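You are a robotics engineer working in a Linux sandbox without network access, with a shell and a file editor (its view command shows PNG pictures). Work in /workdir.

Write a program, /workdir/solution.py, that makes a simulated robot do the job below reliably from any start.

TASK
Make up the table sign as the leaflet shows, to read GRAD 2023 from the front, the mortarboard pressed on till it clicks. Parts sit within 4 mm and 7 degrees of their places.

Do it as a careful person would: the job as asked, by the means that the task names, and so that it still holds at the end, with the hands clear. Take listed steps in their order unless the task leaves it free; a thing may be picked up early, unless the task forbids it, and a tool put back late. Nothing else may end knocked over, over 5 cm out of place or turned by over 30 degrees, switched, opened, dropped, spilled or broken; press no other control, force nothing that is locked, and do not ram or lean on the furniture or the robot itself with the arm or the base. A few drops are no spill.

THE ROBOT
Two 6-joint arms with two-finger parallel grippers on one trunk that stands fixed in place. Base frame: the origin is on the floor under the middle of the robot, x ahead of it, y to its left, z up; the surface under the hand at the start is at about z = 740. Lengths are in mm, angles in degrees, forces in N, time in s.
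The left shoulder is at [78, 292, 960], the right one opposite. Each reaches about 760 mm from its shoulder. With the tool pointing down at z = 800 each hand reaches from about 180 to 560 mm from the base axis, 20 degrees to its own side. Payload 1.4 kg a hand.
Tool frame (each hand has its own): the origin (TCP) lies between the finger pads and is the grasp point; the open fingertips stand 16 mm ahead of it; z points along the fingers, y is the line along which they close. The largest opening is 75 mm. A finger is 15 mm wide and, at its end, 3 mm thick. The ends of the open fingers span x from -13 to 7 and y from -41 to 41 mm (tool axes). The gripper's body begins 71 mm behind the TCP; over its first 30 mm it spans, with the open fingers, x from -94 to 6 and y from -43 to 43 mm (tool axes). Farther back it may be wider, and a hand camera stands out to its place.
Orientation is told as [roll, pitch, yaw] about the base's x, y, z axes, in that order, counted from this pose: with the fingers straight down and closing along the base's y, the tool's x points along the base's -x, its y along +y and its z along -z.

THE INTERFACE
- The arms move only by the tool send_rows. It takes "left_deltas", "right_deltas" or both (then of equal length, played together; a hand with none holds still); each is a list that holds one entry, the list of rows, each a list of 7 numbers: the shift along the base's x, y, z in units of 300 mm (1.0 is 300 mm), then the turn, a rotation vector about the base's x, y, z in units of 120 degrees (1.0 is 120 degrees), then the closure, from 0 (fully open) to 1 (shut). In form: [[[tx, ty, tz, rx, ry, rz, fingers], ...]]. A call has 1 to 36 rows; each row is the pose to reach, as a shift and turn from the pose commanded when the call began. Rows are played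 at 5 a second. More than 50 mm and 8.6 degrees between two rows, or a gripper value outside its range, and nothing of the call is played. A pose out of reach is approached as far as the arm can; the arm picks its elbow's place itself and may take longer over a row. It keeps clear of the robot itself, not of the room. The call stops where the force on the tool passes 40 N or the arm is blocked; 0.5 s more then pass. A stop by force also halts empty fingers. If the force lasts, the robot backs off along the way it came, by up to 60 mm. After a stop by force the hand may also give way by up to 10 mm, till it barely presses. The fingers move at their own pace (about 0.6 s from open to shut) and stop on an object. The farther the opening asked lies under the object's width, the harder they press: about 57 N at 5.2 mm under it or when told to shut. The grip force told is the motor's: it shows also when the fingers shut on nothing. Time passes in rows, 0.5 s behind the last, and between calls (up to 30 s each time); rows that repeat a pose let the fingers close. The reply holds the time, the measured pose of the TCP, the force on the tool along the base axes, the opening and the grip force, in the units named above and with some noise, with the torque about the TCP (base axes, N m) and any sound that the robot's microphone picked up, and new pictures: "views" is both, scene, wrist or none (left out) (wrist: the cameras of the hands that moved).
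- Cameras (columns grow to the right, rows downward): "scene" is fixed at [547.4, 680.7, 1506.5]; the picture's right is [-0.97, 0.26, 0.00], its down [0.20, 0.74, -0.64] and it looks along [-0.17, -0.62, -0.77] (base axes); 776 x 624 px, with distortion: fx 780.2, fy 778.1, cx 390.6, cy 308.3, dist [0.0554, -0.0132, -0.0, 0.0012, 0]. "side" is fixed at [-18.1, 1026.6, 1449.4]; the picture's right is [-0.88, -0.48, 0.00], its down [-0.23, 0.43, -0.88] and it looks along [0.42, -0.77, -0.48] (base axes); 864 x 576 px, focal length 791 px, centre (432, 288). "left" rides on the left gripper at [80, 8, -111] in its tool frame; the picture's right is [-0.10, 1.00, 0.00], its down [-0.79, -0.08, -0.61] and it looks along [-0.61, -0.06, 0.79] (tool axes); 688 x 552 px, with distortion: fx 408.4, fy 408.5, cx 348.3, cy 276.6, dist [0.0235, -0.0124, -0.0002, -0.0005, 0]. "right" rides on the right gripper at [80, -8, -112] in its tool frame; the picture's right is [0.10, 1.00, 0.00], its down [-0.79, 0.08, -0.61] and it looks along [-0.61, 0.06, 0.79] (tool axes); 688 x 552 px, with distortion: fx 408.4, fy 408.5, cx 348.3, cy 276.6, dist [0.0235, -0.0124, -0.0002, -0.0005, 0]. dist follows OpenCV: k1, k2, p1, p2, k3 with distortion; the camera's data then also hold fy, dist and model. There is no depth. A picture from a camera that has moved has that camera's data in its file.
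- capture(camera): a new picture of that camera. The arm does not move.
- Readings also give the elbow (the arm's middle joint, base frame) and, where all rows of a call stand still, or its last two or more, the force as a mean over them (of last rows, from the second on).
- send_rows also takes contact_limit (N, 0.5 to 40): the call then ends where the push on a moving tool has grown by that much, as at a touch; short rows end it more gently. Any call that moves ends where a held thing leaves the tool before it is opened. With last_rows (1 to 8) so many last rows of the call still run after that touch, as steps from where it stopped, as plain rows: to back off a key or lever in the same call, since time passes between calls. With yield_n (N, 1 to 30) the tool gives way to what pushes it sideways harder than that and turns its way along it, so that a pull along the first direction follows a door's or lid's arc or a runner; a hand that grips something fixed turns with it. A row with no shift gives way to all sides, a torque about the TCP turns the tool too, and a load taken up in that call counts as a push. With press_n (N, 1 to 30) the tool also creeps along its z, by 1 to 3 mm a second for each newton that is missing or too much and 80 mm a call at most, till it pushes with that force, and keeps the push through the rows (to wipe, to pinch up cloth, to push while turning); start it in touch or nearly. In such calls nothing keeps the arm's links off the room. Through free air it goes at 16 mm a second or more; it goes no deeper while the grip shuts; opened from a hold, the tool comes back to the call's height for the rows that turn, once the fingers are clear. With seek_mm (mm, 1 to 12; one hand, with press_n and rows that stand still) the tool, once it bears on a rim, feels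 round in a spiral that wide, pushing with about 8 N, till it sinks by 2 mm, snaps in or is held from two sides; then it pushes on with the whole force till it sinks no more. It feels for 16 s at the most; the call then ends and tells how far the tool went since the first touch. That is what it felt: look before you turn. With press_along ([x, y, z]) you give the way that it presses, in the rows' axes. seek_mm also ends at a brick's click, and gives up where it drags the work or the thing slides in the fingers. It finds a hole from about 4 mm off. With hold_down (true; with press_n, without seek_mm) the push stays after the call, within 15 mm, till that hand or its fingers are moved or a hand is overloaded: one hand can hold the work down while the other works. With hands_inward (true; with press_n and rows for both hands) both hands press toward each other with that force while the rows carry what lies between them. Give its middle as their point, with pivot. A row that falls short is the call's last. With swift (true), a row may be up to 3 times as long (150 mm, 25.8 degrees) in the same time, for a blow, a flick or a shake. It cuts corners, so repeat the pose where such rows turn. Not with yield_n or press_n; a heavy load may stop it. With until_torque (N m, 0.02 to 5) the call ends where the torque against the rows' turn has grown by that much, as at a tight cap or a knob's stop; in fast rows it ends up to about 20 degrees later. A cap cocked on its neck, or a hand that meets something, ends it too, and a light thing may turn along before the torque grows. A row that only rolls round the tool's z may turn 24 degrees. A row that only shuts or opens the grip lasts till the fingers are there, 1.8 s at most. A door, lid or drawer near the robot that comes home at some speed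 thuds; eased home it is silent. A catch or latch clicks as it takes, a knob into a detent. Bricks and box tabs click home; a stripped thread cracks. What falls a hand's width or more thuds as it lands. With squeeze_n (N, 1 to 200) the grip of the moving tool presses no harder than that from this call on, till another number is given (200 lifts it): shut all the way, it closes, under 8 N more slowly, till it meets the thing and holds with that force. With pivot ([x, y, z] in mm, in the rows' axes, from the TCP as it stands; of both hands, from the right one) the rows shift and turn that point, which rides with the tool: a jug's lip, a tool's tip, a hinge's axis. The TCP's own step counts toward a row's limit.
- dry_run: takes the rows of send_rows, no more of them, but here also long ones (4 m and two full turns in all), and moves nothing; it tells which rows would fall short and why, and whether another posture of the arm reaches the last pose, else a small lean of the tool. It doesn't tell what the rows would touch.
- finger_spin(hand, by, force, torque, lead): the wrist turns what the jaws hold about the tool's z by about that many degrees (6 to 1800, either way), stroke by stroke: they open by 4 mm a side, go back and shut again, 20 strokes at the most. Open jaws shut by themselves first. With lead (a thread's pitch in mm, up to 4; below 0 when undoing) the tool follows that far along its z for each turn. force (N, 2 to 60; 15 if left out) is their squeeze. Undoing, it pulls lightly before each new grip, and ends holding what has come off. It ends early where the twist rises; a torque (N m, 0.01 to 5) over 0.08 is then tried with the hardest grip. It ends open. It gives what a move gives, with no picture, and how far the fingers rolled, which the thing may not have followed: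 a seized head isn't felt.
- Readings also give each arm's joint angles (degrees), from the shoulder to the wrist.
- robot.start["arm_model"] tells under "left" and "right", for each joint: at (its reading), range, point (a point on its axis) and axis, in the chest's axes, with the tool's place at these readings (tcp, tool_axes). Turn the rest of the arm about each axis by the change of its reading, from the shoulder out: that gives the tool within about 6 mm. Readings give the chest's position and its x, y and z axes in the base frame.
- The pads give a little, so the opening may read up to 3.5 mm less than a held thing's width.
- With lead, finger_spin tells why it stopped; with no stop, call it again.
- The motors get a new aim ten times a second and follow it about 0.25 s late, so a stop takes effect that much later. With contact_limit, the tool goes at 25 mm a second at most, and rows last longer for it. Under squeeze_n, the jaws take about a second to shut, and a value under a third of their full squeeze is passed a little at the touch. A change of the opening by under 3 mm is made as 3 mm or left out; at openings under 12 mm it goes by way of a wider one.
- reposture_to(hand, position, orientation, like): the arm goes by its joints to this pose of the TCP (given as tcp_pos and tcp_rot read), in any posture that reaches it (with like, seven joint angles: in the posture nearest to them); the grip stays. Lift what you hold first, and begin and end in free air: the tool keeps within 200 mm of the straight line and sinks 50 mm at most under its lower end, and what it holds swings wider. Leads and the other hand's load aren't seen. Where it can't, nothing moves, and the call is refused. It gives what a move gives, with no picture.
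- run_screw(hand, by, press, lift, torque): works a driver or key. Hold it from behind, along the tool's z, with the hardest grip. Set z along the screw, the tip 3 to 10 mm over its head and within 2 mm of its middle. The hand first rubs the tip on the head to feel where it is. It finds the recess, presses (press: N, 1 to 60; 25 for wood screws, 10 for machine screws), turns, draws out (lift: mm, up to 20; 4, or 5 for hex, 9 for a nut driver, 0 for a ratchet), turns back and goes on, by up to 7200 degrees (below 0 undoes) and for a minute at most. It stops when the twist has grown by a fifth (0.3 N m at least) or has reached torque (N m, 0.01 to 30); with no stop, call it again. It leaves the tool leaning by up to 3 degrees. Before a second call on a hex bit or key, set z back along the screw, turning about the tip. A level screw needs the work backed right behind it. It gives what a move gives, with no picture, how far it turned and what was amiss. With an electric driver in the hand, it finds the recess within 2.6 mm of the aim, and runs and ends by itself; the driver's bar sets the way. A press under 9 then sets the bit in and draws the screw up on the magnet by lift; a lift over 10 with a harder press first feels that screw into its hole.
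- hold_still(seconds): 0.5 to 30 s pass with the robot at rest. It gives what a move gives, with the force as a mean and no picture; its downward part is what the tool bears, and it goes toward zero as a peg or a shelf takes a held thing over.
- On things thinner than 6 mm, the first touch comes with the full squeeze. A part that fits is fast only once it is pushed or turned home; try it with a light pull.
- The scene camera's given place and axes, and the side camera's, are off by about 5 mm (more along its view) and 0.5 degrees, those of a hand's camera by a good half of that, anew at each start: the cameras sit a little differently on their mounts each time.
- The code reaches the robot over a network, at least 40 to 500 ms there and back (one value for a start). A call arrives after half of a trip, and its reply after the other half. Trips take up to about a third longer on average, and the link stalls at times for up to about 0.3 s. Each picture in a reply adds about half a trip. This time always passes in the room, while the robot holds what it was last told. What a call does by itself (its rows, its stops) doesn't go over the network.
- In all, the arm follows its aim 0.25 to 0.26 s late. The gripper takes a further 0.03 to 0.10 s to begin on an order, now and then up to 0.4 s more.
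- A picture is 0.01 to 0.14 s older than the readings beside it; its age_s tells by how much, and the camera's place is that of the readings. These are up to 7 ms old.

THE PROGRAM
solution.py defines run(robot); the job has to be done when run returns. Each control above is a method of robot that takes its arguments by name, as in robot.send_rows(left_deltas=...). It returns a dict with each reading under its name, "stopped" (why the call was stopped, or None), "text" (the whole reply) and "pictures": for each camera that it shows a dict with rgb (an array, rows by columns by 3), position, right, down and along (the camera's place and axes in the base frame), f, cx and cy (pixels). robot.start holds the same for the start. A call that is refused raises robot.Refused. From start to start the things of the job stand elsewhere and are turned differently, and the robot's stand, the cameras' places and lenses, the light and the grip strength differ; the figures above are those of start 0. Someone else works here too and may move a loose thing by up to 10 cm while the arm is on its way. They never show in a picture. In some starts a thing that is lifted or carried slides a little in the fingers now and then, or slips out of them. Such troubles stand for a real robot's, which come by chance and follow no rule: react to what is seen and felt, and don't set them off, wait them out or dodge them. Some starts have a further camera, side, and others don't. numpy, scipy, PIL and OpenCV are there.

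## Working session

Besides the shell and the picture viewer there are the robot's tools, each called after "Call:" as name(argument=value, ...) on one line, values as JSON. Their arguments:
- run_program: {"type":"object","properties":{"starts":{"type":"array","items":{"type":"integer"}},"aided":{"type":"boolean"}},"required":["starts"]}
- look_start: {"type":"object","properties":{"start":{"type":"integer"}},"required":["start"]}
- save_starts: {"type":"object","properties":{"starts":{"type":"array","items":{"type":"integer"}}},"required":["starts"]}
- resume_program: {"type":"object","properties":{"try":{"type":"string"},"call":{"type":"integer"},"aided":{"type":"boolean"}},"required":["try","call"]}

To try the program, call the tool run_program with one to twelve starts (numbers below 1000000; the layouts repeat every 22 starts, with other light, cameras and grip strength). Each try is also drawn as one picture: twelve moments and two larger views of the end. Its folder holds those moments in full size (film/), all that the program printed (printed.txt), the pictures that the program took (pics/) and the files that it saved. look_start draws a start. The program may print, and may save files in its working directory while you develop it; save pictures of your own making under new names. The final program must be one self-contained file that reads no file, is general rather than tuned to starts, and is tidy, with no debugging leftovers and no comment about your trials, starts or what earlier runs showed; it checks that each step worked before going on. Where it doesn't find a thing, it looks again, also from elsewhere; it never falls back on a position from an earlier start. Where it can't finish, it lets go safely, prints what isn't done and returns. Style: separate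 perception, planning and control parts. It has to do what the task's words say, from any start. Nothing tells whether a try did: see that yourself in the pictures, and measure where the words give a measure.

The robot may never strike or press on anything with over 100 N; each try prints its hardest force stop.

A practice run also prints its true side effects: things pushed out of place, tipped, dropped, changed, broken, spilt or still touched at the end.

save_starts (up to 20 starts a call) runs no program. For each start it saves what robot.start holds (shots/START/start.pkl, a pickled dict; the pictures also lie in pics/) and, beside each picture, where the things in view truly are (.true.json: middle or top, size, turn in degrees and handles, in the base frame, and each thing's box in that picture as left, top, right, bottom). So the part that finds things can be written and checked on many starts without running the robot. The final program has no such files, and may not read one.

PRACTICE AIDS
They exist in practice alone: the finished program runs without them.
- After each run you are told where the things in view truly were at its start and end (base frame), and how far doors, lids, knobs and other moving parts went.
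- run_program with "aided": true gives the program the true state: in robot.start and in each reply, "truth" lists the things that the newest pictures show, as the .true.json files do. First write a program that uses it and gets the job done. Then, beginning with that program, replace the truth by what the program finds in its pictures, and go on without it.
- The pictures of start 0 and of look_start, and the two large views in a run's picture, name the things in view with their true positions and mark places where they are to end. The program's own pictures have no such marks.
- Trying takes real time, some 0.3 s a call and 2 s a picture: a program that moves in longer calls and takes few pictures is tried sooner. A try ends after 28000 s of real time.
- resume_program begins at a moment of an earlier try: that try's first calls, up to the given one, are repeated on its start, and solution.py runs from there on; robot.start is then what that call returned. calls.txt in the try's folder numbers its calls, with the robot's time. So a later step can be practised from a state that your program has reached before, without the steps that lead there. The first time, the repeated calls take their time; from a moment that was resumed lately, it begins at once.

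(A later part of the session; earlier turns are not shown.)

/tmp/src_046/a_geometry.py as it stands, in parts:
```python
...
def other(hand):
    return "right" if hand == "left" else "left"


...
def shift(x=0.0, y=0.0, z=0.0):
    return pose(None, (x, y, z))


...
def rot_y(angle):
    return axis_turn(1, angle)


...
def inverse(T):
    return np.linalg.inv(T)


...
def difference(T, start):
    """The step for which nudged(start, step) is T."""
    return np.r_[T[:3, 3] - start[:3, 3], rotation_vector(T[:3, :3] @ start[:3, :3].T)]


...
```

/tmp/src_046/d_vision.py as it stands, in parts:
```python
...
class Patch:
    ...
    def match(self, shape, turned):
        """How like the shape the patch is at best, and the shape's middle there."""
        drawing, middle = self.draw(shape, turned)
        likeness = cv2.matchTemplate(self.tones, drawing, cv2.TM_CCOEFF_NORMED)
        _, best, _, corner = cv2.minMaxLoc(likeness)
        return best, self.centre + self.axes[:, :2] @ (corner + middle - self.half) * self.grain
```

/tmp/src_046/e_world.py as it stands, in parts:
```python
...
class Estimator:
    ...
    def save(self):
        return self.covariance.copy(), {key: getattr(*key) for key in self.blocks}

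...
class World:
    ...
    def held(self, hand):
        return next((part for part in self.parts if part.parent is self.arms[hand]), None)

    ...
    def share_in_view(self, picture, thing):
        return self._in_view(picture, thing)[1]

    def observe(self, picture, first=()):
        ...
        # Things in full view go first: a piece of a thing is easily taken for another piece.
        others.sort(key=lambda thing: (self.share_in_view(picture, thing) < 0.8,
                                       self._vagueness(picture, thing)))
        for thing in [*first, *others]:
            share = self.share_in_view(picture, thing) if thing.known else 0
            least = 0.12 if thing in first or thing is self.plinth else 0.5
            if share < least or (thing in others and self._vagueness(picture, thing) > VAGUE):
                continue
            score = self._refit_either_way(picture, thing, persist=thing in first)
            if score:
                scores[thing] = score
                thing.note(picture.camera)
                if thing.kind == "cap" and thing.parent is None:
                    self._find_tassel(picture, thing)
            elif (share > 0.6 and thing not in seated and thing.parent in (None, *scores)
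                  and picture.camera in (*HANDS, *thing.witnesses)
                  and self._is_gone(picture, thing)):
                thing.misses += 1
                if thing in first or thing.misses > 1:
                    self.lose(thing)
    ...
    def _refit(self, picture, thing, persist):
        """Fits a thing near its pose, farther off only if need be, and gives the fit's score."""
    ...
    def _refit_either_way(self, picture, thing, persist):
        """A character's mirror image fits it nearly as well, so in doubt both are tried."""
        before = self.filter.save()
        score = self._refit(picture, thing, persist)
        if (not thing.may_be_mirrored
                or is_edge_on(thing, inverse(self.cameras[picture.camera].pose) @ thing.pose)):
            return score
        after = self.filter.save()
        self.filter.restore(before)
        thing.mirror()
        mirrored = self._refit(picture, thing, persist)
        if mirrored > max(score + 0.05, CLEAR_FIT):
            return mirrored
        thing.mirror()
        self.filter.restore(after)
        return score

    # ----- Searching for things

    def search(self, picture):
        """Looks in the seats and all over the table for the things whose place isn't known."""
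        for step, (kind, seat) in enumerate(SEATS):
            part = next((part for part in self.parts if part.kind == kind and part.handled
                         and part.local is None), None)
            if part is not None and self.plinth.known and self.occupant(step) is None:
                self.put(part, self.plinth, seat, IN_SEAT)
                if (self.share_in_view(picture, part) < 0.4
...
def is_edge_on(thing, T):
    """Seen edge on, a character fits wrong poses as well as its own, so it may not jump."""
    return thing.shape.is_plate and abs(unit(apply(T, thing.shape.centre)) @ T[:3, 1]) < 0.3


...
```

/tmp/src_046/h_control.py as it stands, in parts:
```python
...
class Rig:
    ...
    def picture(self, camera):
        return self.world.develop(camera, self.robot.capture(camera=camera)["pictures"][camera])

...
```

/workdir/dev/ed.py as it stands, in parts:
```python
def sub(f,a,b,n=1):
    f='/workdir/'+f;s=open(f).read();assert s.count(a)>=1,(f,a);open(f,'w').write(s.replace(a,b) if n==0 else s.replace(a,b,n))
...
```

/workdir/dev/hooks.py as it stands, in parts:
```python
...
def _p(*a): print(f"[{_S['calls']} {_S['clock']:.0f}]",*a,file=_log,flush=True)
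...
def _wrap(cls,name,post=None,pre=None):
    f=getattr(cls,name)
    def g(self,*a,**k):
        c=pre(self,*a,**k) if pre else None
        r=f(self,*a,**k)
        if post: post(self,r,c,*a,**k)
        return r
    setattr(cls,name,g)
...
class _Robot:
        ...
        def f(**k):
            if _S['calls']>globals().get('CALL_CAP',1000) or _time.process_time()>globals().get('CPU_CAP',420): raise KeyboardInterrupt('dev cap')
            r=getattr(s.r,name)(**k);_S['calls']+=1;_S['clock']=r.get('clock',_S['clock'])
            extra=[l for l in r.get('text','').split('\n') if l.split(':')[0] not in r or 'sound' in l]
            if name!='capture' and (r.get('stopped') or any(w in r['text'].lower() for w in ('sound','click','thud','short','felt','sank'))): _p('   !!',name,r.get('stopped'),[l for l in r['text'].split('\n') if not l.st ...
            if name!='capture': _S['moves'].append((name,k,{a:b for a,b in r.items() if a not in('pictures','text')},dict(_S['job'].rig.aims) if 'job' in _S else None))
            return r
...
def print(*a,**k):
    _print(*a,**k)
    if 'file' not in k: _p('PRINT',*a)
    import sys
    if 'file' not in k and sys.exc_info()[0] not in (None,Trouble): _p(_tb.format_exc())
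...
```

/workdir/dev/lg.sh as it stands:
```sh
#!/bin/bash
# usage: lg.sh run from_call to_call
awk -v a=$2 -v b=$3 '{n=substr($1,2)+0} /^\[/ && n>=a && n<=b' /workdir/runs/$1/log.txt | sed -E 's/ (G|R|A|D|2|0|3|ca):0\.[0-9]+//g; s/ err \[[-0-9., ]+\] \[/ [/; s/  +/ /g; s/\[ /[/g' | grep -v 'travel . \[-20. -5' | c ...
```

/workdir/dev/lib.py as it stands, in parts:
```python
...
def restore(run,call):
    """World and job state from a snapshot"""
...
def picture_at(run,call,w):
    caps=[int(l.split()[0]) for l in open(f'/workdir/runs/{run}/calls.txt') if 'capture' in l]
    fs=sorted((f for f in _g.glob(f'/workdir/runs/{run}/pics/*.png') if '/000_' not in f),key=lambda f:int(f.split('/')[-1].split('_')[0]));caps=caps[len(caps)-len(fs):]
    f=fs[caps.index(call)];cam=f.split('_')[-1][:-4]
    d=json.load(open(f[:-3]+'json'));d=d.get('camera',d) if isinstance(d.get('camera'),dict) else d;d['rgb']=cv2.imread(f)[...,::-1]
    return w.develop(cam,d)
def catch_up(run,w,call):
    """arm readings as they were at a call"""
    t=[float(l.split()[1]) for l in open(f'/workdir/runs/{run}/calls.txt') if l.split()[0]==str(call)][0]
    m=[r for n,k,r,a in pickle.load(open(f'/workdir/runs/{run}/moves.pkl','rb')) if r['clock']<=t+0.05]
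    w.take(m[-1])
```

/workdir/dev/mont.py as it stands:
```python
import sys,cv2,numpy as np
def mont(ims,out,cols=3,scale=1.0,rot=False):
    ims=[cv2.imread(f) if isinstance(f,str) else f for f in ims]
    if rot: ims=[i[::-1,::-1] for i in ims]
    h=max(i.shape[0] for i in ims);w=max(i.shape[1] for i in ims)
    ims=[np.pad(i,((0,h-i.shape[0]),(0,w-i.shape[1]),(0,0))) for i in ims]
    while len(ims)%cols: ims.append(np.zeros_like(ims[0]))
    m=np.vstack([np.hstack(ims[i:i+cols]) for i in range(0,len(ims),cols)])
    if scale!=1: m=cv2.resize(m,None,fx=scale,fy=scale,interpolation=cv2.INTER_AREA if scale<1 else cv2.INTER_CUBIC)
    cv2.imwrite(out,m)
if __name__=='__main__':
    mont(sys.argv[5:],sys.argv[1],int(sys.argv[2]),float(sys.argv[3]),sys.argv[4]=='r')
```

```bash
cd /workdir && dev/lg.sh 046_start297 5 30 190; echo; dev/lg.sh 046_start303 415 470 190; echo; dev/lg.sh 046_start307 80 100 190
```

```text
[7 26] pic 4 scene pl:0.80 4.1s
[8 26] pic 5 left pl:0.77 ('NEW', ['D']) 0.4s
[9 26] pic 6 right pl:0.78 0.2s
[9 26] MOVE_PLINTH 
[9 26] SLIDE goal [330. 40.]@-64 clear [6, 8] right y[80, 30, 64]z[-0.71, -0.0, -0.71]c-1o75 m24
[9 26] RELOCATE 2 6 goal [330. 40.]@-64 clear [6, 8] right y[80, 30, 64]z[-0.71, -0.0, -0.71]c-1o75 m24
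[9 26] COME_DOWN 2 left x[0, -3, 8]z[0.0, 0.98, 0.17]c-1o58 m29
[10 39] travel l [36. 18. 122. 30. 92. 11.] [300.3 123.3 813.9]
[11 39] pic 7 scene pl:0.80 0.2s
[12 39] pic 8 left 2*:0.83 pl:0.97 2[325.2 111.1 748. ]@-112 0.2s
[12 39] confirm 2 True
[13 41] glide l 35.0 err [-1.3 -0.8 0. 0.1 0.3 0.2] F [-0.3 0.1 1.3] w 58.1
[14 41] pic 9 left 2*:0.82 2[325.2 111.1 748. ]@-112 0.1s
[15 44] glide l 20.2 err [-0.4 -1.4 -0.1 -0.1 0. -0. ] F [-0.2 -0.4 0.7] w 58.1
[16 45] grip l 36.0 35.3 True moved [0.2 0.5 -1.3 0. -0.2 -0.3]
[17 47] glide l 55.0 err [-0.7 0.6 -2.8 0.3 0.4 -0.1] F [0.2 0.5 -1.1] w 34.6
[18 47] pic 10 left | MISS 2held[0. 0. 0. 0. 0. 0.] 0.3s
[18 47] LAY_DOWN 2 6 goal [330. 40.]@-64 clear [6, 8] right y[80, 30, 64]z[-0.71, -0.0, -0.71]c-1o75 m24
[19 52] travel l [11. 3. 141. 34. 100. 78.] [272.8 245.7 816.7]
[20 54] glide l 56.1 err [-0.4 -11.8 9.6 -4. 0.6 0.1] F [-2.9 -1.5 14.7] w 35.0
[21 56] glide l 15.3 err [-0.3 -11.8 9.6 -3.9 0.7 -0.2] F [-2.6 0. 16.1] w 35.0
[21 56] PRINT Trouble: the left hand is held up
[24 60] glide l 55.0 err [0.1 0.2 -0.1 0.1 0.1 0.1] F [0.3 -0.6 -1.4] w 57.8
[25 60] pic 11 left 2*:0.83 2[279.6 261.9 748. ]@-20 0.1s
[25 60] RELOCATE cap 8 goal [330. 40.]@-64 clear [6, 8] right y[80, 30, 64]z[-0.71, -0.0, -0.71]c-1o75 m24
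[26 64] COME_DOWN cap right x[0, 0, 16]z[-0.0, -0.0, -1.0]c+0o75 m30
[27 68] travel r [35. 25. 112. 41. 89. 82.] [310.9 -68.2 822.8]
[28 68] pic 12 scene pl:0.80 0.2s
[29 68] pic 13 right ca*:0.93 pl:0.88 cap[312.2 -69.8 751.9]@-137 0.1s
[30 71] glide r 37.4 err [-0.7 0.2 -0.5 -0. 0.3 -0.2] F [-0.1 -0.2 1.7] w 74.9

[417 709] pic 161 scene pl:0.88 0.1s
[418 709] pic 162 left 0.1s
[419 709] pic 163 right pl:0.75 0.1s
[419 709] COME_DOWN 2 left x[0, -5, 8]z[0.0, 0.77, 0.64]c-1o58 m29
[421 720] travel l [68. 51. 76. 14. 89. 4.] [271.7 -237.3 817.2]
[422 720] pic 164 scene pl:0.86 0.1s
[423 720] pic 165 left 2*:0.79 2[279.6 -266.3 747.7]@-160 0.1s
[423 720] confirm 2 True
[424 722] glide l 38.8 err [-1. 2.2 -3.5 0. 0.1 -0.2] F [0.8 -0.9 1.3] w 58.1
[425 722] pic 166 left 2*:0.75 2[279.6 -266.3 747.7]@-160 0.1s
[426 724] glide l 4.9 err [-0.7 1.5 -3.8 0.5 -0.1 0.1] F [-1.3 3.2 1.2] w 58.1
[427 725] glide l 4.2 err [-2.2 0.8 -3.1 0.4 0.5 0. ] F [0.6 0.4 -1.3] w 58.1
[428 726] glide l 3.9 err [-0.6 -1.2 0.7 -0.2 -0. -0.1] F [0.9 -2.5 -0.9] w 58.1
[429 728] glide l 20.8 err [-0.4 -0.3 1.4 -0.1 -0.1 -0. ] F [-0.8 0. 1.8] w 58.1
[430 730] grip l 36.0 35.3 True moved [-0.1 1.2 -1.7 0.1 -0.1 0.1]
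[431 732] glide l 55.0 err [-0.8 1.5 -3.8 0.5 0.2 0. ] F [0.3 -0.4 -2.4] w 35.3
[432 732] pic 167 left | MISS 2held[0. 0. 0. 0. 0. 0.] 0.1s
[432 732] HAND_OVER 2 y[0, 0, 47]z[-0.0, -0.0, -1.0]c+0o30 m47
[433 739] travel l [5. 13. 141. -37. 41. -83.] [479.9 163.3 929.4]
[434 739] pic 168 left pl:0.80 | MISS 2held[0. 0. 0. 0. 0. 0.] 0.1s
[436 746] travel r [28. 36. 111. -52. 41. 22.] [467.8 57.6 934.3]
[437 746] pic 169 right | MISS 2held[0. 0. 0. 0. 0. 0.] 0.1s
[437 746] WATCH_FACE right 2
[438 750] travel r [35. 12. 93. 27. 70. 53.] [397.6 37.7 1038.9]
[439 750] pic 170 right | MISS 2held[0. 0. 0. 0. 0. 0.] 0.1s
[439 750] PRINT Trouble: the 2 isn't where it should be
[439 750] HAND_OVER 2 y[0, 0, 47]z[-0.0, -0.0, -1.0]c+0o30 m47
[441 756] travel l [5. 13. 141. -37. 41. -83.] [479.9 164.7 927.8]
[442 756] pic 171 left pl:0.79 | MISS 2held[0. 0. 0. 0. 0. 0.] 0.1s
[444 764] travel r [28. 37. 111. -54. 41. 23.] [469.2 59.4 931.2]
[445 764] pic 172 right | MISS 2held[0. 0. 0. 0. 0. 0.] 0.1s
[445 764] WATCH_FACE right 2
[446 768] travel r [41. 9. 100. 25. 92. 50.] [394.6 18.9 1000.7]
[447 768] pic 173 right | MISS 2held[0. 0. 0. 0. 0. 0.] 0.1s
[447 768] PRINT Trouble: the 2 isn't where it should be
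[447 768] HAND_OVER 2 y[0, 0, 47]z[-0.0, -0.0, -1.0]c+0o30 m44
[449 775] travel l [1. 17. 135. -28. 44. -75.] [500.9 200.9 903. ]
[450 775] pic 174 left pl:0.84 | MISS 2held[0. 0. 0. 0. 0. 0.] 0.1s
[452 782] travel r [28. 52. 81. -27. 31. 25.] [507.1 95.7 913.6]
[453 782] pic 175 right | MISS 2held[0. 0. 0. 0. 0. 0.] 0.1s
[453 782] WATCH_FACE right 2
[454 785] travel r [40. 26. 78. 33. 82. 49.] [434.7 77.7 1007.5]
[455 785] pic 176 right | MISS 2held[0. 0. 0. 0. 0. 0.] 0.1s
[455 785] PRINT Trouble: the 2 isn't where it should be
[455 785] LAY_DOWN 2 6
[457 796] travel l [15. 33. 109. 4. 107. 25.] [519. 206.3 816.4]
[458 798] glide l 55.0 err [29.8 -0. 46.9 0.6 -8.1 1.7] F [-6.9 0.1 14.5] w 34.8
[459 799] glide l 55.6 err [31.4 -0.8 46. 0.4 -8.6 1.5] F [-7.6 0.3 16.1] w 34.8
[459 799] PRINT Trouble: the left hand is held up
[462 804] glide l 55.0 err [-1.6 -0.1 -1.9 -0. 0.4 -0. ] F [-0.5 -0.1 -1.6] w 57.6
[463 804] pic 177 left | MISS 2[550. 210. 748.]@-80 0.0s
[463 804] START_AFRESH
[464 808] SURVEY
[465 808] pic 178 scene ('NEW', ['plinth', 'G', 'R', 'A', 'D', '2', '0', '2', 'cap']) 3.0s
[466 808] pic 179 left 0.5s
[467 808] pic 180 right ('NEW', ['3']) 0.2s
[467 808] GLANCE left plinth
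[468 816] travel l [61. 23. 88. 59. 117. -17.] [315.2 8.5 960.5]
[469 816] pic 181 left 0.2s
[470 816] pic 182 scene pl:0.80 0.3s

[80 175] COME_DOWN plinth left y[-80, 30, 64]z[0.71, -0.0, -0.71]c-1o75 m25
[81 180] travel l [27. 52. 63. 24. 66. -25.] [570.3 -10.8 866.4]
[82 180] pic 27 scene pl:0.82 0.2s
[83 180] pic 28 left pl*:0.77 plinth[577.3 -102.7 778.2]@-65 0.2s
[84 184] glide l 36.1 err [0.4 -0.6 2.5 -0.2 -0.5 0. ] F [0.9 -0.2 1.5] w 75.0
[85 184] pic 29 left pl*:0.77 plinth[577.4 -102.7 778.2]@-65 0.2s
[86 186] glide l 2.8 err [-2.1 -0. -5.9 0.2 0.5 -0.3] F [-3. 1.8 0.2] w 75.0
[87 188] glide l 6.2 err [-0.4 -0.2 -2.4 0.2 0.3 -0.1] F [0. -0.3 -1.7] w 75.0
[88 190] glide l 17.6 err [-0.1 0.3 2.9 -0.2 -0. -0.1] F [-0.8 0.2 1.7] w 75.0
[89 192] glide l 2.9 err [-0.1 0.6 -2.4 -0.1 0. 0. ] F [0.7 -0.4 1. ] w 75.0
[90 193] glide l 2.4 err [0.1 1.4 -2.2 0.2 0. 0.3] F [0.8 -1.4 -2. ] w 75.0
[91 195] glide l 2.6 err [0.3 0.6 1.9 0. 0.1 0.1] F [3.3 -1.6 -0.8] w 75.0
[92 197] grip l 60.0 59.9 True moved [-0.6 0.1 -0.3 0. 0.1 -0.1]
[93 202] glide l 285.4 err [9.1 0. 2.6 -0.5 -0.4 3.6] F [4.6 -3.5 -0.1] w 59.9
[94 204] glide l 3.4 err [0.7 1.1 2.7 -0. -0.2 0.2] F [-4.2 2.2 4.8] w 59.9
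[95 206] !! send_rows None []
[95 206] PRINT Trouble: the left arm didn't get there: left hand out of reach, approached as far as the arm can
[95 206] SURVEY
[98 214] pic 30 scene pl:0.95 0.3s
[99 214] pic 31 left pl:0.71 0.1s
[100 214] pic 32 right 0.2s
[100 214] GLANCE right plinth
```

```bash
cd /workdir/runs && python3 ../dev/mont.py /tmp/m.jpg 3 0.7 n 046_start297/o009_left.jpg 046_start297/o010_left.jpg 046_start297/o011_left.jpg 046_start303/o166_left.jpg 046_start303/o167_left.jpg 046_start303/o170_right.jpg
```

```text
(no output)
```

View /tmp/m.jpg

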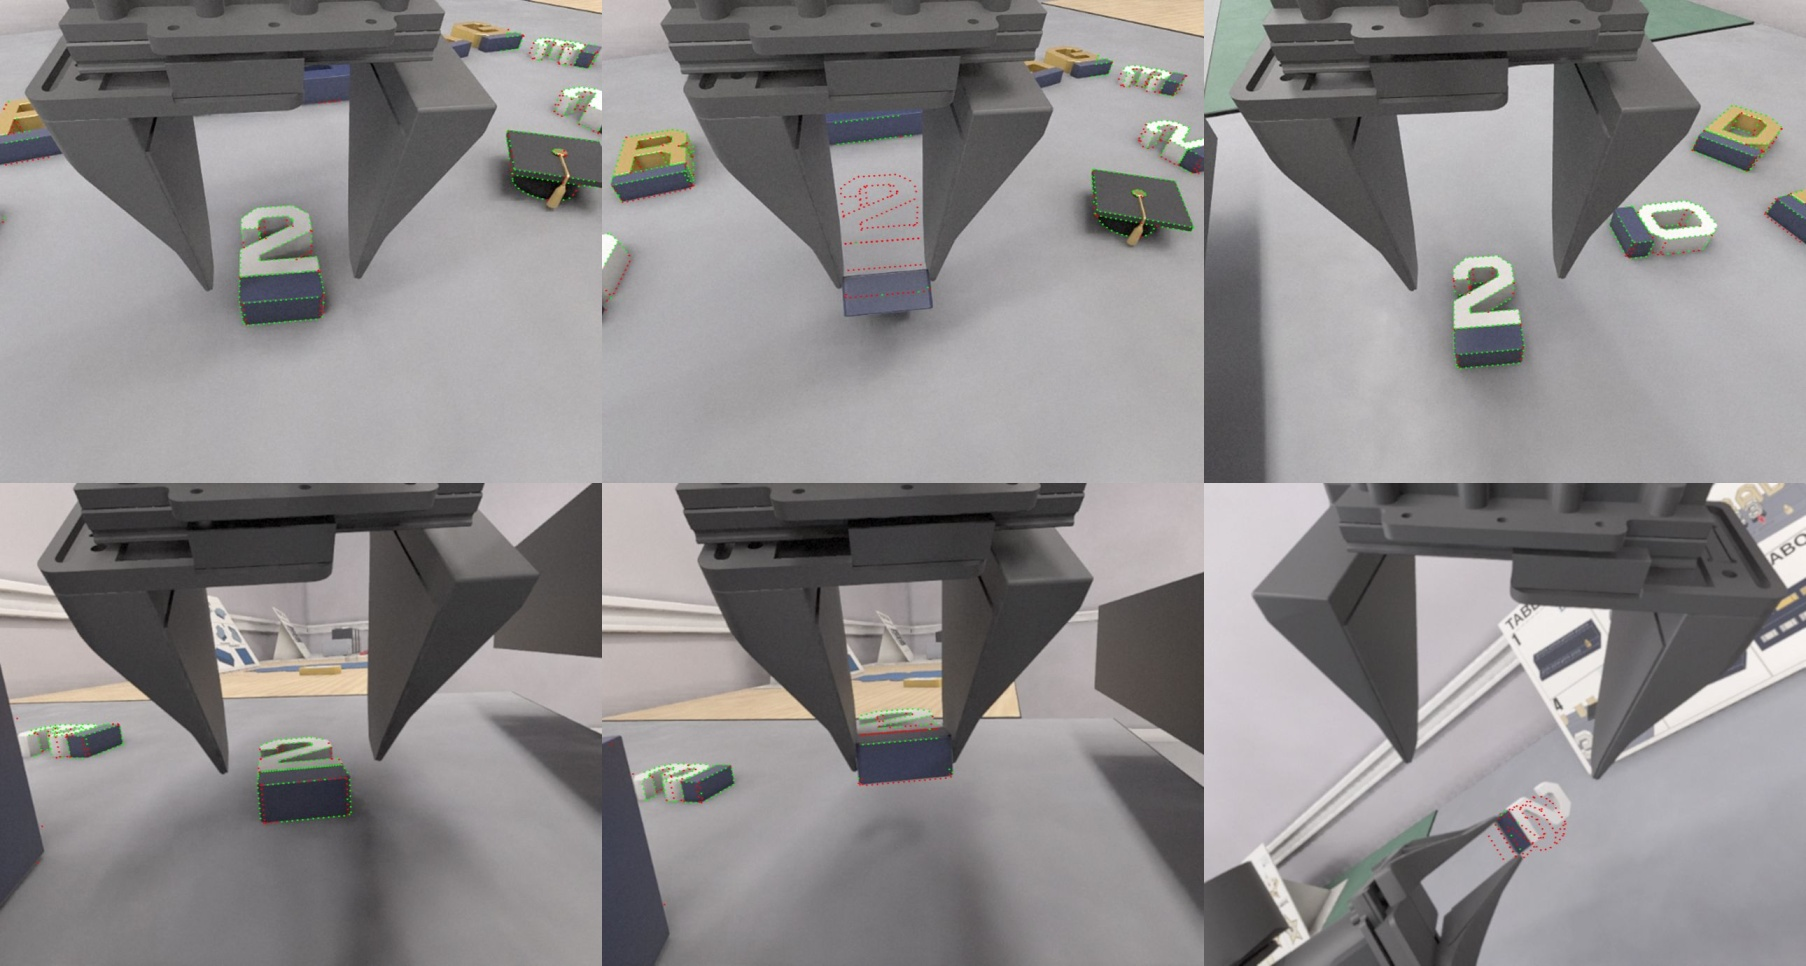

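```bash
cd /workdir && cat > /tmp/t.py <<'EOF'
exec(open('/workdir/dev/lib.py').read())
import re
def scan(w,pic,part):
    b=w.filter.save();out=[];l0=part.local
    for a in range(-108,109,12):
        part.local=shift(z=12)@rot_y(a)@shift(z=-12)@part.local
        T=inverse(w.cameras[pic.camera].pose)@part.pose
        s=0 if is_edge_on(part,T) else w._refit(pic,part,False)
        if s: out.append(f"{a}:{s:.2f}>{difference(part.local,l0)[4]:.0f}")
        w.filter.restore(b)
    return out
for run in sys.argv[1:]:
    L=open(f'runs/{run}/log.txt').read().split('\n')
    snaps=sorted(int(f[-8:-4]) for f in _g.glob(f'runs/{run}/s0*.pkl'))
    for l in L:
        m=re.match(r'\[(\d+) \d+\]\s+pic (\d+) (left|right) .*MISS.* (\S+?)(held|seat)',l)
        if not m: continue
        c=int(m[1]);s=max(x for x in snaps if x<c)
        w=restore(run,s);part=w.held('left') or w.held('right')
        if part is None or part.parent.hand==m[3] or f'{part.kind[:2]}*' in l: continue
        catch_up(run,w,c);pic=picture_at(run,c,w);t=time.process_time()
        print(run,c,m[2],part.kind,f'share {w.share_in_view(pic,part):.2f}',scan(w,pic,part),f'{time.process_time()-t:.1f}s',flush=True)
EOF
timeout 550 python3 /tmp/t.py 046_start303 040_start293 046_start302 046_start301 046_start299 046_start304
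```

```text
046_start303 92 35 G share 0.93 [] 0.9s
046_start303 238 94 A share 0.83 [] 0.8s
046_start303 336 132 2 share 1.00 [] 0.9s
046_start303 371 147 0 share 0.97 [] 0.7s
046_start303 437 169 2 share 0.96 [] 0.8s
046_start303 439 170 2 share 0.97 ['36:0.60>47', '48:0.70>52', '60:0.64>55', '72:0.68>53', '84:0.58>57'] 0.9s
046_start303 445 172 2 share 0.94 ['60:0.77>55', '72:0.78>55'] 0.8s
046_start303 447 173 2 share 0.99 ['36:0.71>42', '48:0.83>53', '60:0.84>53', '72:0.82>53', '84:0.80>53', '96:0.70>55'] 0.9s
046_start303 453 175 2 share 0.94 ['60:0.77>55'] 0.9s
046_start303 455 176 2 share 0.93 ['48:0.77>54', '60:0.74>55', '72:0.74>56', '84:0.80>54', '96:0.79>55'] 0.9s
040_start293 159 65 A share 0.97 [] 1.0s
040_start293 257 101 2 share 0.91 ['36:0.90>40', '48:0.90>40', '60:0.88>40', '72:0.89>40'] 0.8s
040_start293 259 102 2 share 0.75 ['36:0.75>40', '48:0.75>41', '60:0.78>40', '72:0.75>40'] 0.6s
040_start293 265 104 2 share 0.91 ['36:0.89>40', '48:0.90>40', '60:0.88>40', '72:0.87>40'] 0.9s
040_start293 267 105 2 share 0.72 ['36:0.78>40', '48:0.78>40', '60:0.77>40', '72:0.80>40'] 0.7s
040_start293 273 107 2 share 0.91 ['36:0.82>40', '48:0.85>41', '60:0.84>40'] 0.9s
040_start293 275 108 2 share 0.67 ['24:0.88>39', '36:0.86>40', '48:0.87>41', '60:0.84>40', '72:0.82>40', '84:0.84>40'] 0.6s
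040_start293 466 182 3 share 0.95 [] 0.8s
046_start302 404 164 0 share 0.95 ['-72:0.73>-50', '-60:0.73>-51', '-48:0.73>-50', '-36:0.73>-50'] 0.8s
046_start302 406 165 0 share 0.97 ['-60:0.76>-50', '-48:0.74>-50'] 0.7s
046_start302 439 179 0 share 0.95 [] 0.8s
046_start302 447 181 0 share 0.96 [] 0.9s
046_start302 540 215 2 share 1.00 [] 0.9s
046_start302 578 232 3 share 0.96 [] 0.8s
046_start301 370 143 2 share 1.00 [] 0.9s
046_start301 477 185 2 share 1.00 [] 0.8s
046_start301 483 187 2 share 1.00 [] 0.8s
046_start301 518 202 3 share 0.94 [] 0.8s
046_start301 533 206 3 share 1.00 [] 0.9s
046_start299 449 182 3 share 0.95 [] 0.8s
046_start299 456 184 3 share 0.95 [] 0.9s
046_start304 354 144 0 share 0.97 [] 0.8s
046_start304 397 163 2 share 1.00 [] 0.8s
046_start304 440 180 3 share 0.93 [] 0.8s
```

```bash
cd /workdir && cat > /tmp/e4.py <<'EOF'
exec(open('/workdir/dev/ed.py').read())
sub('src/e_world.py','''            score = self._refit_either_way(picture, thing, persist=thing in first)
''','''            score = self._refit_either_way(picture, thing, persist=thing in first)
            if not score and thing.in_hand and picture.camera == other(thing.parent.hand):
                score = self._refit_swung(picture, thing)
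''')
sub('src/e_world.py','''    # ----- Searching for things
''','''    def _refit_swung(self, picture, part):
        """A held part that has slid to the fingertips may have swung round the line between them."""
        before = best = self.filter.save()
        most = 0.0
        for angle in range(-100, 101, 20):
            part.local = shift(z=12) @ rot_y(angle) @ shift(z=-12) @ part.local
            score = 0.0 if self._sees_edge_on(picture, part) else self._refit(picture, part, False)
            if score > max(most, 0.69):
                most, best = score, self.filter.save()
            self.filter.restore(before)
        self.filter.restore(best)
        return most

    def _sees_edge_on(self, picture, thing):
        return is_edge_on(thing, inverse(self.cameras[picture.camera].pose) @ thing.pose)

    # ----- Searching for things
''')
sub('src/e_world.py','''        if (not thing.may_be_mirrored
                or is_edge_on(thing, inverse(self.cameras[picture.camera].pose) @ thing.pose)):
''','''        if not thing.may_be_mirrored or self._sees_edge_on(picture, thing):
''')
sub('src/e_world.py','''"""A held part that has slid to the fingertips may have swung round the line between them."""''','''"""A part that has slid to the fingertips may have swung round the line between them."""''')
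EOF
python3 /tmp/e4.py; awk 'length>100 {print FILENAME": "FNR": "length}' src/*.py
cat >> dev/hooks.py <<'EOF'
_wrap(World,'_refit_swung',lambda w,r,c,pic,t:r and _p('   SWUNG',t.kind,pic.camera,f'{r:.2f}',difference(t.local,c)),lambda w,pic,t:t.local)
EOF
ls runs/046_start303/s04[2-4]*.pkl; sed -n 430,434p runs/046_start303/calls.txt; python3 dev/build.py d snap=046_start303:432 "CALL_CAP=900" "CPU_CAP=400"
```

```text
runs/046_start303/s0432.pkl
runs/046_start303/s0439.pkl
runs/046_start303/s0447.pkl
430 730.0 s send_rows
431 732.0 s send_rows
432 732.0 s capture
433 739.0 s send_rows
434 739.1 s capture
```

Call:
resume_program(try="046_start303", call=432)

```text
start 303: the program ran to its end; ended at 1838 s after 469 calls; force stops 0; side effects: none; picture: runs/047_start303/film.png
truly, at the start (base frame, mm): sign plinth middle [515.0, 66.0, 779.0], turned -179.0 degrees; g-shaped letter middle [609.0, -264.0, 748.0], turned -90.0 degrees; r-shaped letter middle [571.0, 205.0, 748.0], turned -54.0 degrees; a-shaped letter middle [609.0, -156.0, 748.0], turned -91.0 degrees; d-shaped letter middle [703.0, 304.0, 748.0], turned -100.0 degrees; two-shaped numeral middle [364.0, -148.0, 748.0], turned -68.0 degrees; zero-shaped numeral middle [531.0, 364.0, 748.0], turned -62.0 degrees; two-shaped numeral middle [462.0, 265.0, 748.0], turned -123.0 degrees; three-shaped numeral middle [471.0, -315.0, 748.0], turned -88.0 degrees; mortarboard middle [323.0, -60.0, 751.0], turned -149.0 degrees
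truly, at the end (base frame, mm): sign plinth middle [331.0, -40.0, 779.0], turned 120.0 degrees; g-shaped letter middle [354.0, -140.0, 846.0], turned 120.0 degrees; r-shaped letter middle [321.0, -83.0, 846.0], turned 119.0 degrees; a-shaped letter middle [288.0, -26.0, 846.0], turned 120.0 degrees; d-shaped letter middle [256.0, 32.0, 846.0], turned 120.0 degrees; two-shaped numeral middle [155.0, -277.0, 748.0], turned -66.0 degrees; zero-shaped numeral middle [386.0, -76.0, 781.0], turned 120.0 degrees; two-shaped numeral middle [411.0, -120.0, 781.0], turned 120.0 degrees; three-shaped numeral middle [471.0, -315.0, 748.0], turned -88.0 degrees; mortarboard middle [274.0, 213.0, 751.0], turned 160.0 degrees; leaflet middle [826.0, -46.0, 873.0], turned -96.0 degrees
Trouble: the 2 slipped from the left hand
Trouble: can't find the 2
Trouble: can't find the 2
Trouble: can't find the 2
Trouble: can't find the 2
Trouble: can't find the 2
Trouble: can't find the 2
Trouble: can't find the 2
Trouble: can't find the 2
                           ~~~~~~~~~~~~^^^^^^^^
  File "solution.py", line 2561, in picture
    return self.world.develop(camera, self.robot.capture(camera=camera)["pictures"][camera])
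                                      ~~~~~~~~~~~~~~~~~~^^^^^^^^^^^^^^^
  File "solution.py", line 3091, in f
    if _S['calls']>globals().get('CALL_CAP',1000) or _time.process_time()>globals().get('CPU_CAP',420): raise KeyboardInterrupt('dev cap')
                                                                                                        ^^^^^^^^^^^^^^^^^^^^^^^^^^^^^^^^^^
KeyboardInterrupt: dev cap

calls 901 pics 413 clock 1838 cpu 274
```

```bash
cd /workdir && dev/lg.sh 047_start303 432 520 170 | head -120; grep -n "FIXTURES" -A6 src/f_space.py | head -40; cat runs/047_start303/calls.txt | sed -n 430,440p
```

```text
[435 0] pic 168 scene pl:0.87 0.3s
[435 0] pic 169 left 0.1s
[435 0] pic 170 right 0.1s
[435 0] HAND_OVER 2 y[0, 0, 47]z[-0.0, -0.0, -1.0]c+0o30 m47
[436 736] !! send_rows stopped in row 6 (left hand): the held thing left the tool; the commanded pose is now the measured one ['stopped in row 6 (left hand): the held thi
[436 736] PRINT Trouble: the 2 slipped from the left hand
[436 736] SURVEY
[439 744] pic 171 scene pl:0.89 0.8s
[440 744] pic 172 left 0.4s
[441 744] pic 173 right pl:0.76 0.1s
[441 744] GLANCE left 
[442 751] travel l [63. 25. 86. 40. 89. -5.] [271.8 -116.4 939.8]
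[443 751] pic 174 left 0.4s
[444 751] pic 175 scene pl:0.81 0.8s
[445 758] GLANCE right 
[447 762] travel r [-35. 3. 124. 63. 64. 35.] [276.6 -328.8 922.7]
[448 762] pic 176 right pl:0.78 0.4s
[449 762] pic 177 scene pl:0.89 0.4s
[450 767] GLANCE left plinth
[451 772] travel l [37. 23. 93. 37. 93. -74.] [464.7 51.7 937.3]
[452 772] confirm 3 True
[452 772] pic 178 left pl:0.88 0.9s
[453 772] pic 179 scene pl:0.88 1.0s
[454 778] GLANCE right plinth
[455 783] travel r [41. 25. 98. 37. 103. -81.] [452.1 -81. 900.3]
[456 783] pic 180 right pl:0.62 0.1s
[457 783] pic 181 scene pl:0.88 0.8s
[458 789] GLANCE left plinth
[459 792] travel l [-3. 23. 90. 48. 84. -69.] [497.3 349.6 929.6]
[460 792] pic 182 left 0.5s
[461 792] pic 183 scene pl:0.89 1.5s
[462 798] GLANCE right plinth
[463 801] travel r [5. 16. 100. 44. 94. -31.] [444.9 -303.5 921. ]
[464 801] confirm 3 True
[464 801] pic 184 right 0.5s
[465 801] pic 185 scene pl:0.95 0.7s
[466 805] GLANCE left plinth
[467 809] travel l [51. 13. 98. 53. 102. -22.] [330.2 46.5 956.1]
[468 809] confirm 3 True
[468 809] pic 186 left pl:0.76 0.3s
[469 809] pic 187 scene pl:0.88 1.0s
[470 814] GLANCE right plinth
[471 820] travel r [62. 0. 111. 40. 104. -72.] [309.5 -17.5 983. ]
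[472 820] pic 188 right pl:0.70 0.2s
[473 820] pic 189 scene pl:0.83 0.8s
[474 826] GLANCE left plinth
[475 831] travel l [-27. -3. 122. 66. 84. 98.] [296.9 351.8 924.9]
[476 831] pic 190 left 0.0s
[477 831] pic 191 scene pl:0.89 1.0s
[478 837] GLANCE right plinth
[479 840] travel r [-0. -12. 129. 55. 103. -59.] [282.1 -375.4 932.9]
[480 840] pic 192 right pl:0.81 0.4s
[481 840] pic 193 scene pl:0.88 1.0s
[482 845] GLANCE left plinth
[483 849] travel l [27. 33. 81. 44. 104. -66.] [528.4 145.8 927.8]
[484 849] pic 194 left 0.5s
[485 849] pic 195 scene pl:0.88 1.0s
[486 854] GLANCE right plinth
[487 858] travel r [-2. 39. 87. 38. 57. 77.] [532.9 -199.7 886. ]
[488 858] pic 196 right 0.0s
[489 858] pic 197 scene pl:0.88 0.8s
[490 863] GLANCE left plinth
[491 865] travel l [-23. 16. 102. 65. 86. -22.] [320.3 420. 912.2]
[492 865] pic 198 left 0.1s
[493 865] pic 199 scene pl:0.88 1.0s
[494 869] GLANCE right plinth
[495 871] travel r [-35. 17. 101. 62. 87. -6.] [306.1 -465.3 912.6]
[496 871] confirm 3 True
[496 871] pic 200 right 0.5s
[497 871] pic 201 scene pl:0.89 0.9s
[498 875] GLANCE left plinth
[499 878] travel l [-2. 30. 91. 30. 105. -59.] [545.9 398.6 920.2]
[500 878] pic 202 left 0.0s
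[501 878] pic 203 scene pl:0.89 1.5s
[502 884] GLANCE right plinth
[503 887] travel r [3. 33. 87. 44. 111. -73.] [515.8 -375.9 895.8]
[504 887] pic 204 right 0.0s
[505 887] pic 205 scene pl:0.89 1.8s
[506 893] PRINT Trouble: can't find the 2
[506 893] SURVEY
[507 893] pic 206 scene pl:0.89 0.7s
[508 893] pic 207 left 0.3s
[509 893] confirm 3 True
[509 893] pic 208 right pl:0.77 0.5s
[509 893] GLANCE left 
[510 900] travel l [56. 34. 77. 56. 73. 98.] [244.9 -152.2 937.7]
[511 900] confirm 3 True
[511 900] pic 209 left pl:0.95 0.3s
[512 900] pic 210 scene pl:0.79 1.0s
[513 907] GLANCE right 
[514 911] travel r [15. 5. 112. 61. 96. -56.] [338.6 -283.6 932.4]
[515 911] confirm 3 True
[515 911] pic 211 right pl:0.74 0.6s
[516 911] pic 212 scene pl:0.80 1.6s
[517 916] GLANCE left plinth
[518 921] travel l [49. 30. 85. 52. 108. -41.] [396.1 29.6 919.5]
[519 921] confirm 3 True
[519 921] pic 213 left pl:0.78 0.8s
[520 921] pic 214 scene pl:0.86 1.0s
22:FIXTURES = [block((-900, -1500, 0), (1500, 1500, TABLE_Z)),
23-            block((-900, -560, 0), (170, 560, 880)),
24-            block((-900, -520, 0), (140, 520, 1020)),
25-            block((950, -1500, 0), (1500, 1500, 2500))]
26-
27-
28-def swollen(bodies, by):
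--
77:        self.arm, self.bodies, self.opening, self.load = arm, bodies + FIXTURES, opening, load
78-
79-    def gaps(self, qs):
80-        """The clearance at each row of joint readings."""
81-        frames = self.arm.frames(qs)
82-        gaps = np.minimum(gripper_gaps(self.bodies, frames[-1], self.opening),
83-                          link_gaps(self.bodies, frames))
430 730.0 s send_rows
431 732.0 s send_rows
432 732.0 s capture
433 732.1 s capture
434 732.2 s capture
435 732.3 s capture
436 735.9 s send_rows
437 736.7 s reposture_to
438 743.8 s send_rows
439 743.8 s capture
440 744.8 s capture
```

View /workdir/runs/047_start303/film.png

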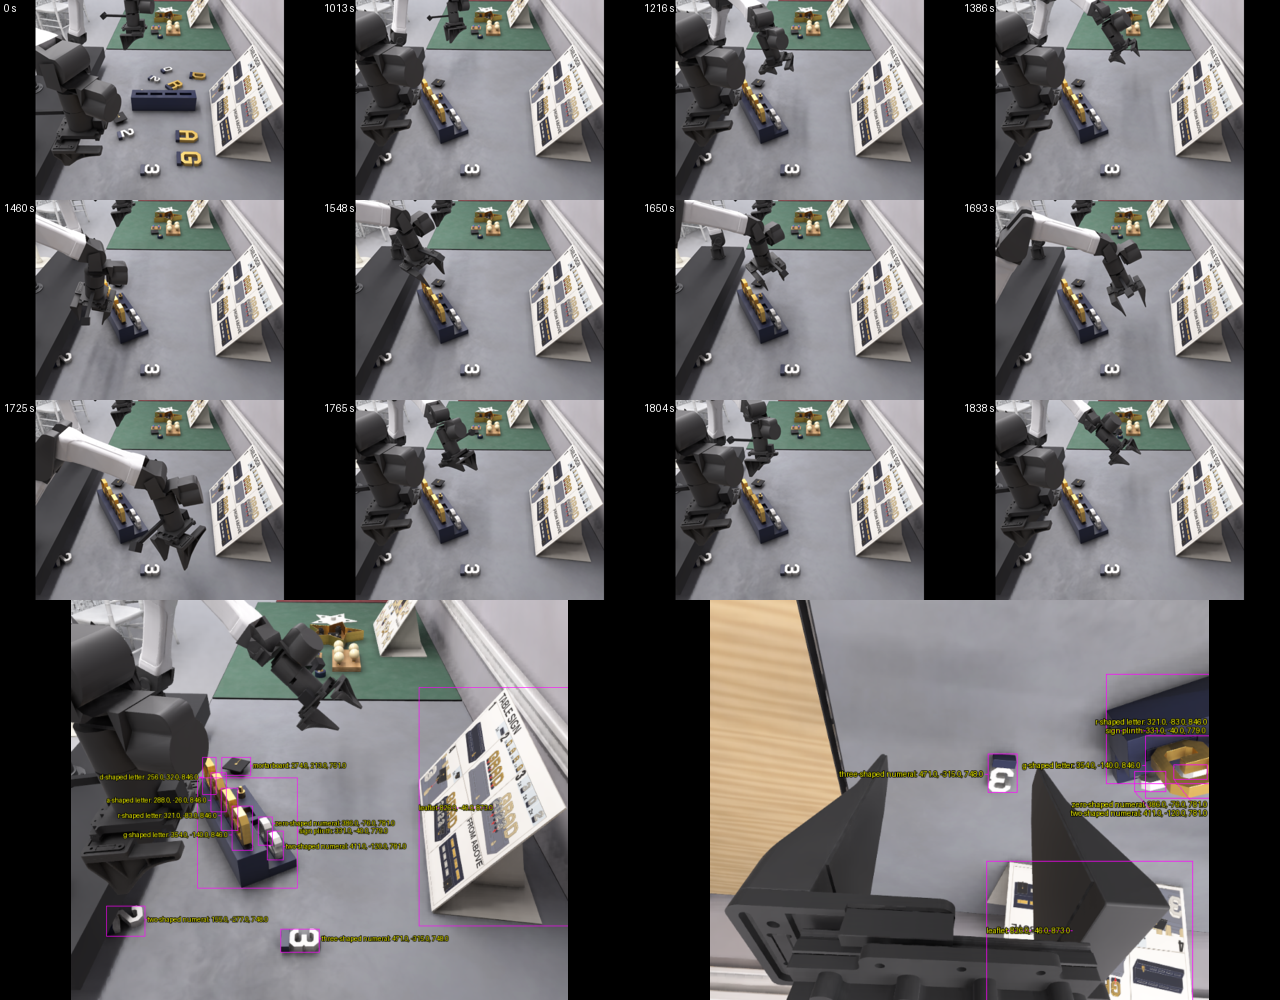

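```bash
cd /workdir/runs/047_start303 && python3 ../../dev/mont.py /tmp/m.jpg 3 0.7 n o171_scene.jpg o174_left.jpg o176_right.jpg o192_right.jpg o209_left.jpg o211_right.jpg; cd /workdir; sed -n 1,135p src/f_space.py
```

```text
# ======================================================================================
# Planning: room to move
# ======================================================================================

FAR = 60.0
# From careful to bold: the clearance on the way, how fast it has to grow away from a cramped end,
# and how many random waypoints are tried.
ROUTE_TERMS = ((22, 0.25, 0), (22, 0.25, 25), (22, 0.25, 60), (22, 0.08, 25), (10, 0.03, 60))
ARM_BERTH = 18.0
PARKED = np.array([-20.0, -5.0, 100.0, 78.0, 90.0, -20.0])

Load = collections.namedtuple("Load", "shape local")


def block(low, high):
    return Shape(low, high, lambda points: box_distance(points, low, high)), np.eye(4)


# The table, the robot's stand and trunk, and the wall.
FIXTURES = [block((-900, -1500, 0), (1500, 1500, TABLE_Z)),
            block((-900, -560, 0), (170, 560, 880)),
            block((-900, -520, 0), (140, 520, 1020)),
            block((950, -1500, 0), (1500, 1500, 2500))]


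def swollen(bodies, by):
    def swell(shape):
        return Shape(shape.low - by, shape.high + by, lambda points: shape.distance(points) - by)

    return [(swell(shape), T) for shape, T in bodies]


def filled(bodies):
    """The bodies, with the holes of the characters closed."""
    return [(block(shape.low, shape.high)[0] if shape.is_plate else shape, T)
            for shape, T in bodies]


def gaps_to(bodies, points, radii=0.0):
    """For each stack of balls, how far it is from the nearest of the bodies, up to FAR."""
    reach = FAR + np.max(radii)
    radii = np.broadcast_to(radii, points.shape[:-1])
    gaps = np.full(len(points), FAR)
    lows, highs = points.min(1), points.max(1)
    for shape, T in bodies:
        corners = apply(T, shell(shape.low, shape.high, 1e9))
        near = ((lows < corners.max(0) + reach) & (highs > corners.min(0) - reach)).all(1)
        local = apply(inverse(T), points[near])
        gap = box_distance(local, shape.low, shape.high) - radii[near]
        close = gap < FAR / 2
        gap[close] = shape.distance(local[close]) - radii[near][close]
        gaps[near] = np.minimum(gaps[near], gap.min(1))
    return gaps


def gripper_gaps(bodies, tools, opening):
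    """The clearance of a gripper at a stack of poses; its rear is given a wider berth."""
    balls = gripper_balls(round(opening))
    berth = 0.03 * np.linalg.norm(balls[:, [0, 2]] - (0, 16), axis=1)
    return gaps_to(bodies, apply(tools, balls[:, :3]), balls[:, 3] + berth)


def link_gaps(bodies, frames):
    """The clearance of forearm and wrist, for a stack of an arm's link frames."""
    elbow, end, wrist = frames[1:4, :, :3, 3]
    motor = wrist + 58 * frames[2, :, :3, 0]
    balls = np.stack([0.5 * elbow + 0.5 * end, 0.25 * elbow + 0.75 * end, end, wrist, motor], 1)
    return gaps_to(bodies, balls, 55.0)


class Space:
    """The room that an arm has among some bodies, with its opening and what it holds."""

    def __init__(self, arm, bodies, opening, load=None):
        self.arm, self.bodies, self.opening, self.load = arm, bodies + FIXTURES, opening, load

    def gaps(self, qs):
        """The clearance at each row of joint readings."""
        frames = self.arm.frames(qs)
        gaps = np.minimum(gripper_gaps(self.bodies, frames[-1], self.opening),
                          link_gaps(self.bodies, frames))
        if self.load is not None:
            hull = apply(frames[-1] @ self.load.local, self.load.shape.hull)
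            gaps = np.minimum(gaps, gaps_to(self.bodies, hull))
        return gaps

    def raised(self, q):
        """Readings that hold the tool higher than q does, and nearer the shoulder."""
        T = self.arm.frames(q)[-1]
        inward = unit((60, 300 * side_of(self.arm.hand), T[2, 3]) - T[:3, 3])
        moves = [shift(*(up * Z + back * inward)) @ T
                 for up, back in ((50, 0), (110, 0), (110, 60), (180, 60), (0, 80))]
        qs = self.arm.angles(np.array(moves + [T @ shift(z=-70)]))
        return list(qs[joint_room(qs) > 2])

    def route(self, goal, random):
        """Joint readings to pass, in straight legs, from here to the goal; None if barred."""
        start = self.arm.q
        ends = np.array([start, goal])
        end_gaps = self.gaps(ends)
        end_points = self.arm.frames(ends)[-1][:, :3, 3]
        if end_gaps[1] < -12:
            return None

        def is_free(gap, growth, a, b):
            qs = np.linspace(a, b, int(abs(b - a).max() / 2.5) + 2)
            away = np.linalg.norm(self.arm.frames(qs)[-1][:, None, :3, 3] - end_points, axis=-1)
            near_ends = np.minimum(0.8 * end_gaps, end_gaps) - 1 + growth * away
            return np.all(self.gaps(qs) >= np.minimum(gap, near_ends.min(1)))

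        vias = self.raised(start) + self.raised(goal) + self.raised((start + goal) / 2) + [PARKED]
        for gap, growth, extra in ROUTE_TERMS:
            drawn = random.uniform(ends.min(0) - 25, ends.max(0) + 25, (4 * extra + 1, 6))
            drawn = drawn[(joint_room(drawn) > 5) & (self.gaps(drawn) > gap)][:extra]
            route = shortest_route([start, goal] + vias + list(drawn),
                                   functools.partial(is_free, gap, growth))
            if route is not None:
                return route
        return None


def shortest_route(nodes, is_free):
    """The shortest way from the first node to the second, testing legs only as they are needed."""
    nodes = np.array(nodes)
    lengths = np.linalg.norm((nodes[:, None] - nodes) * (1, 1, 1, 0.6, 0.6, 0.3), axis=-1) + 10
    tested = set()
    for _ in range(150):
        before = csgraph.dijkstra(lengths, indices=0, return_predecessors=True)[1]
        if before[1] < 0:
            break
        chain = [1]
        while chain[0] != 0:
            chain.insert(0, before[chain[0]])
```

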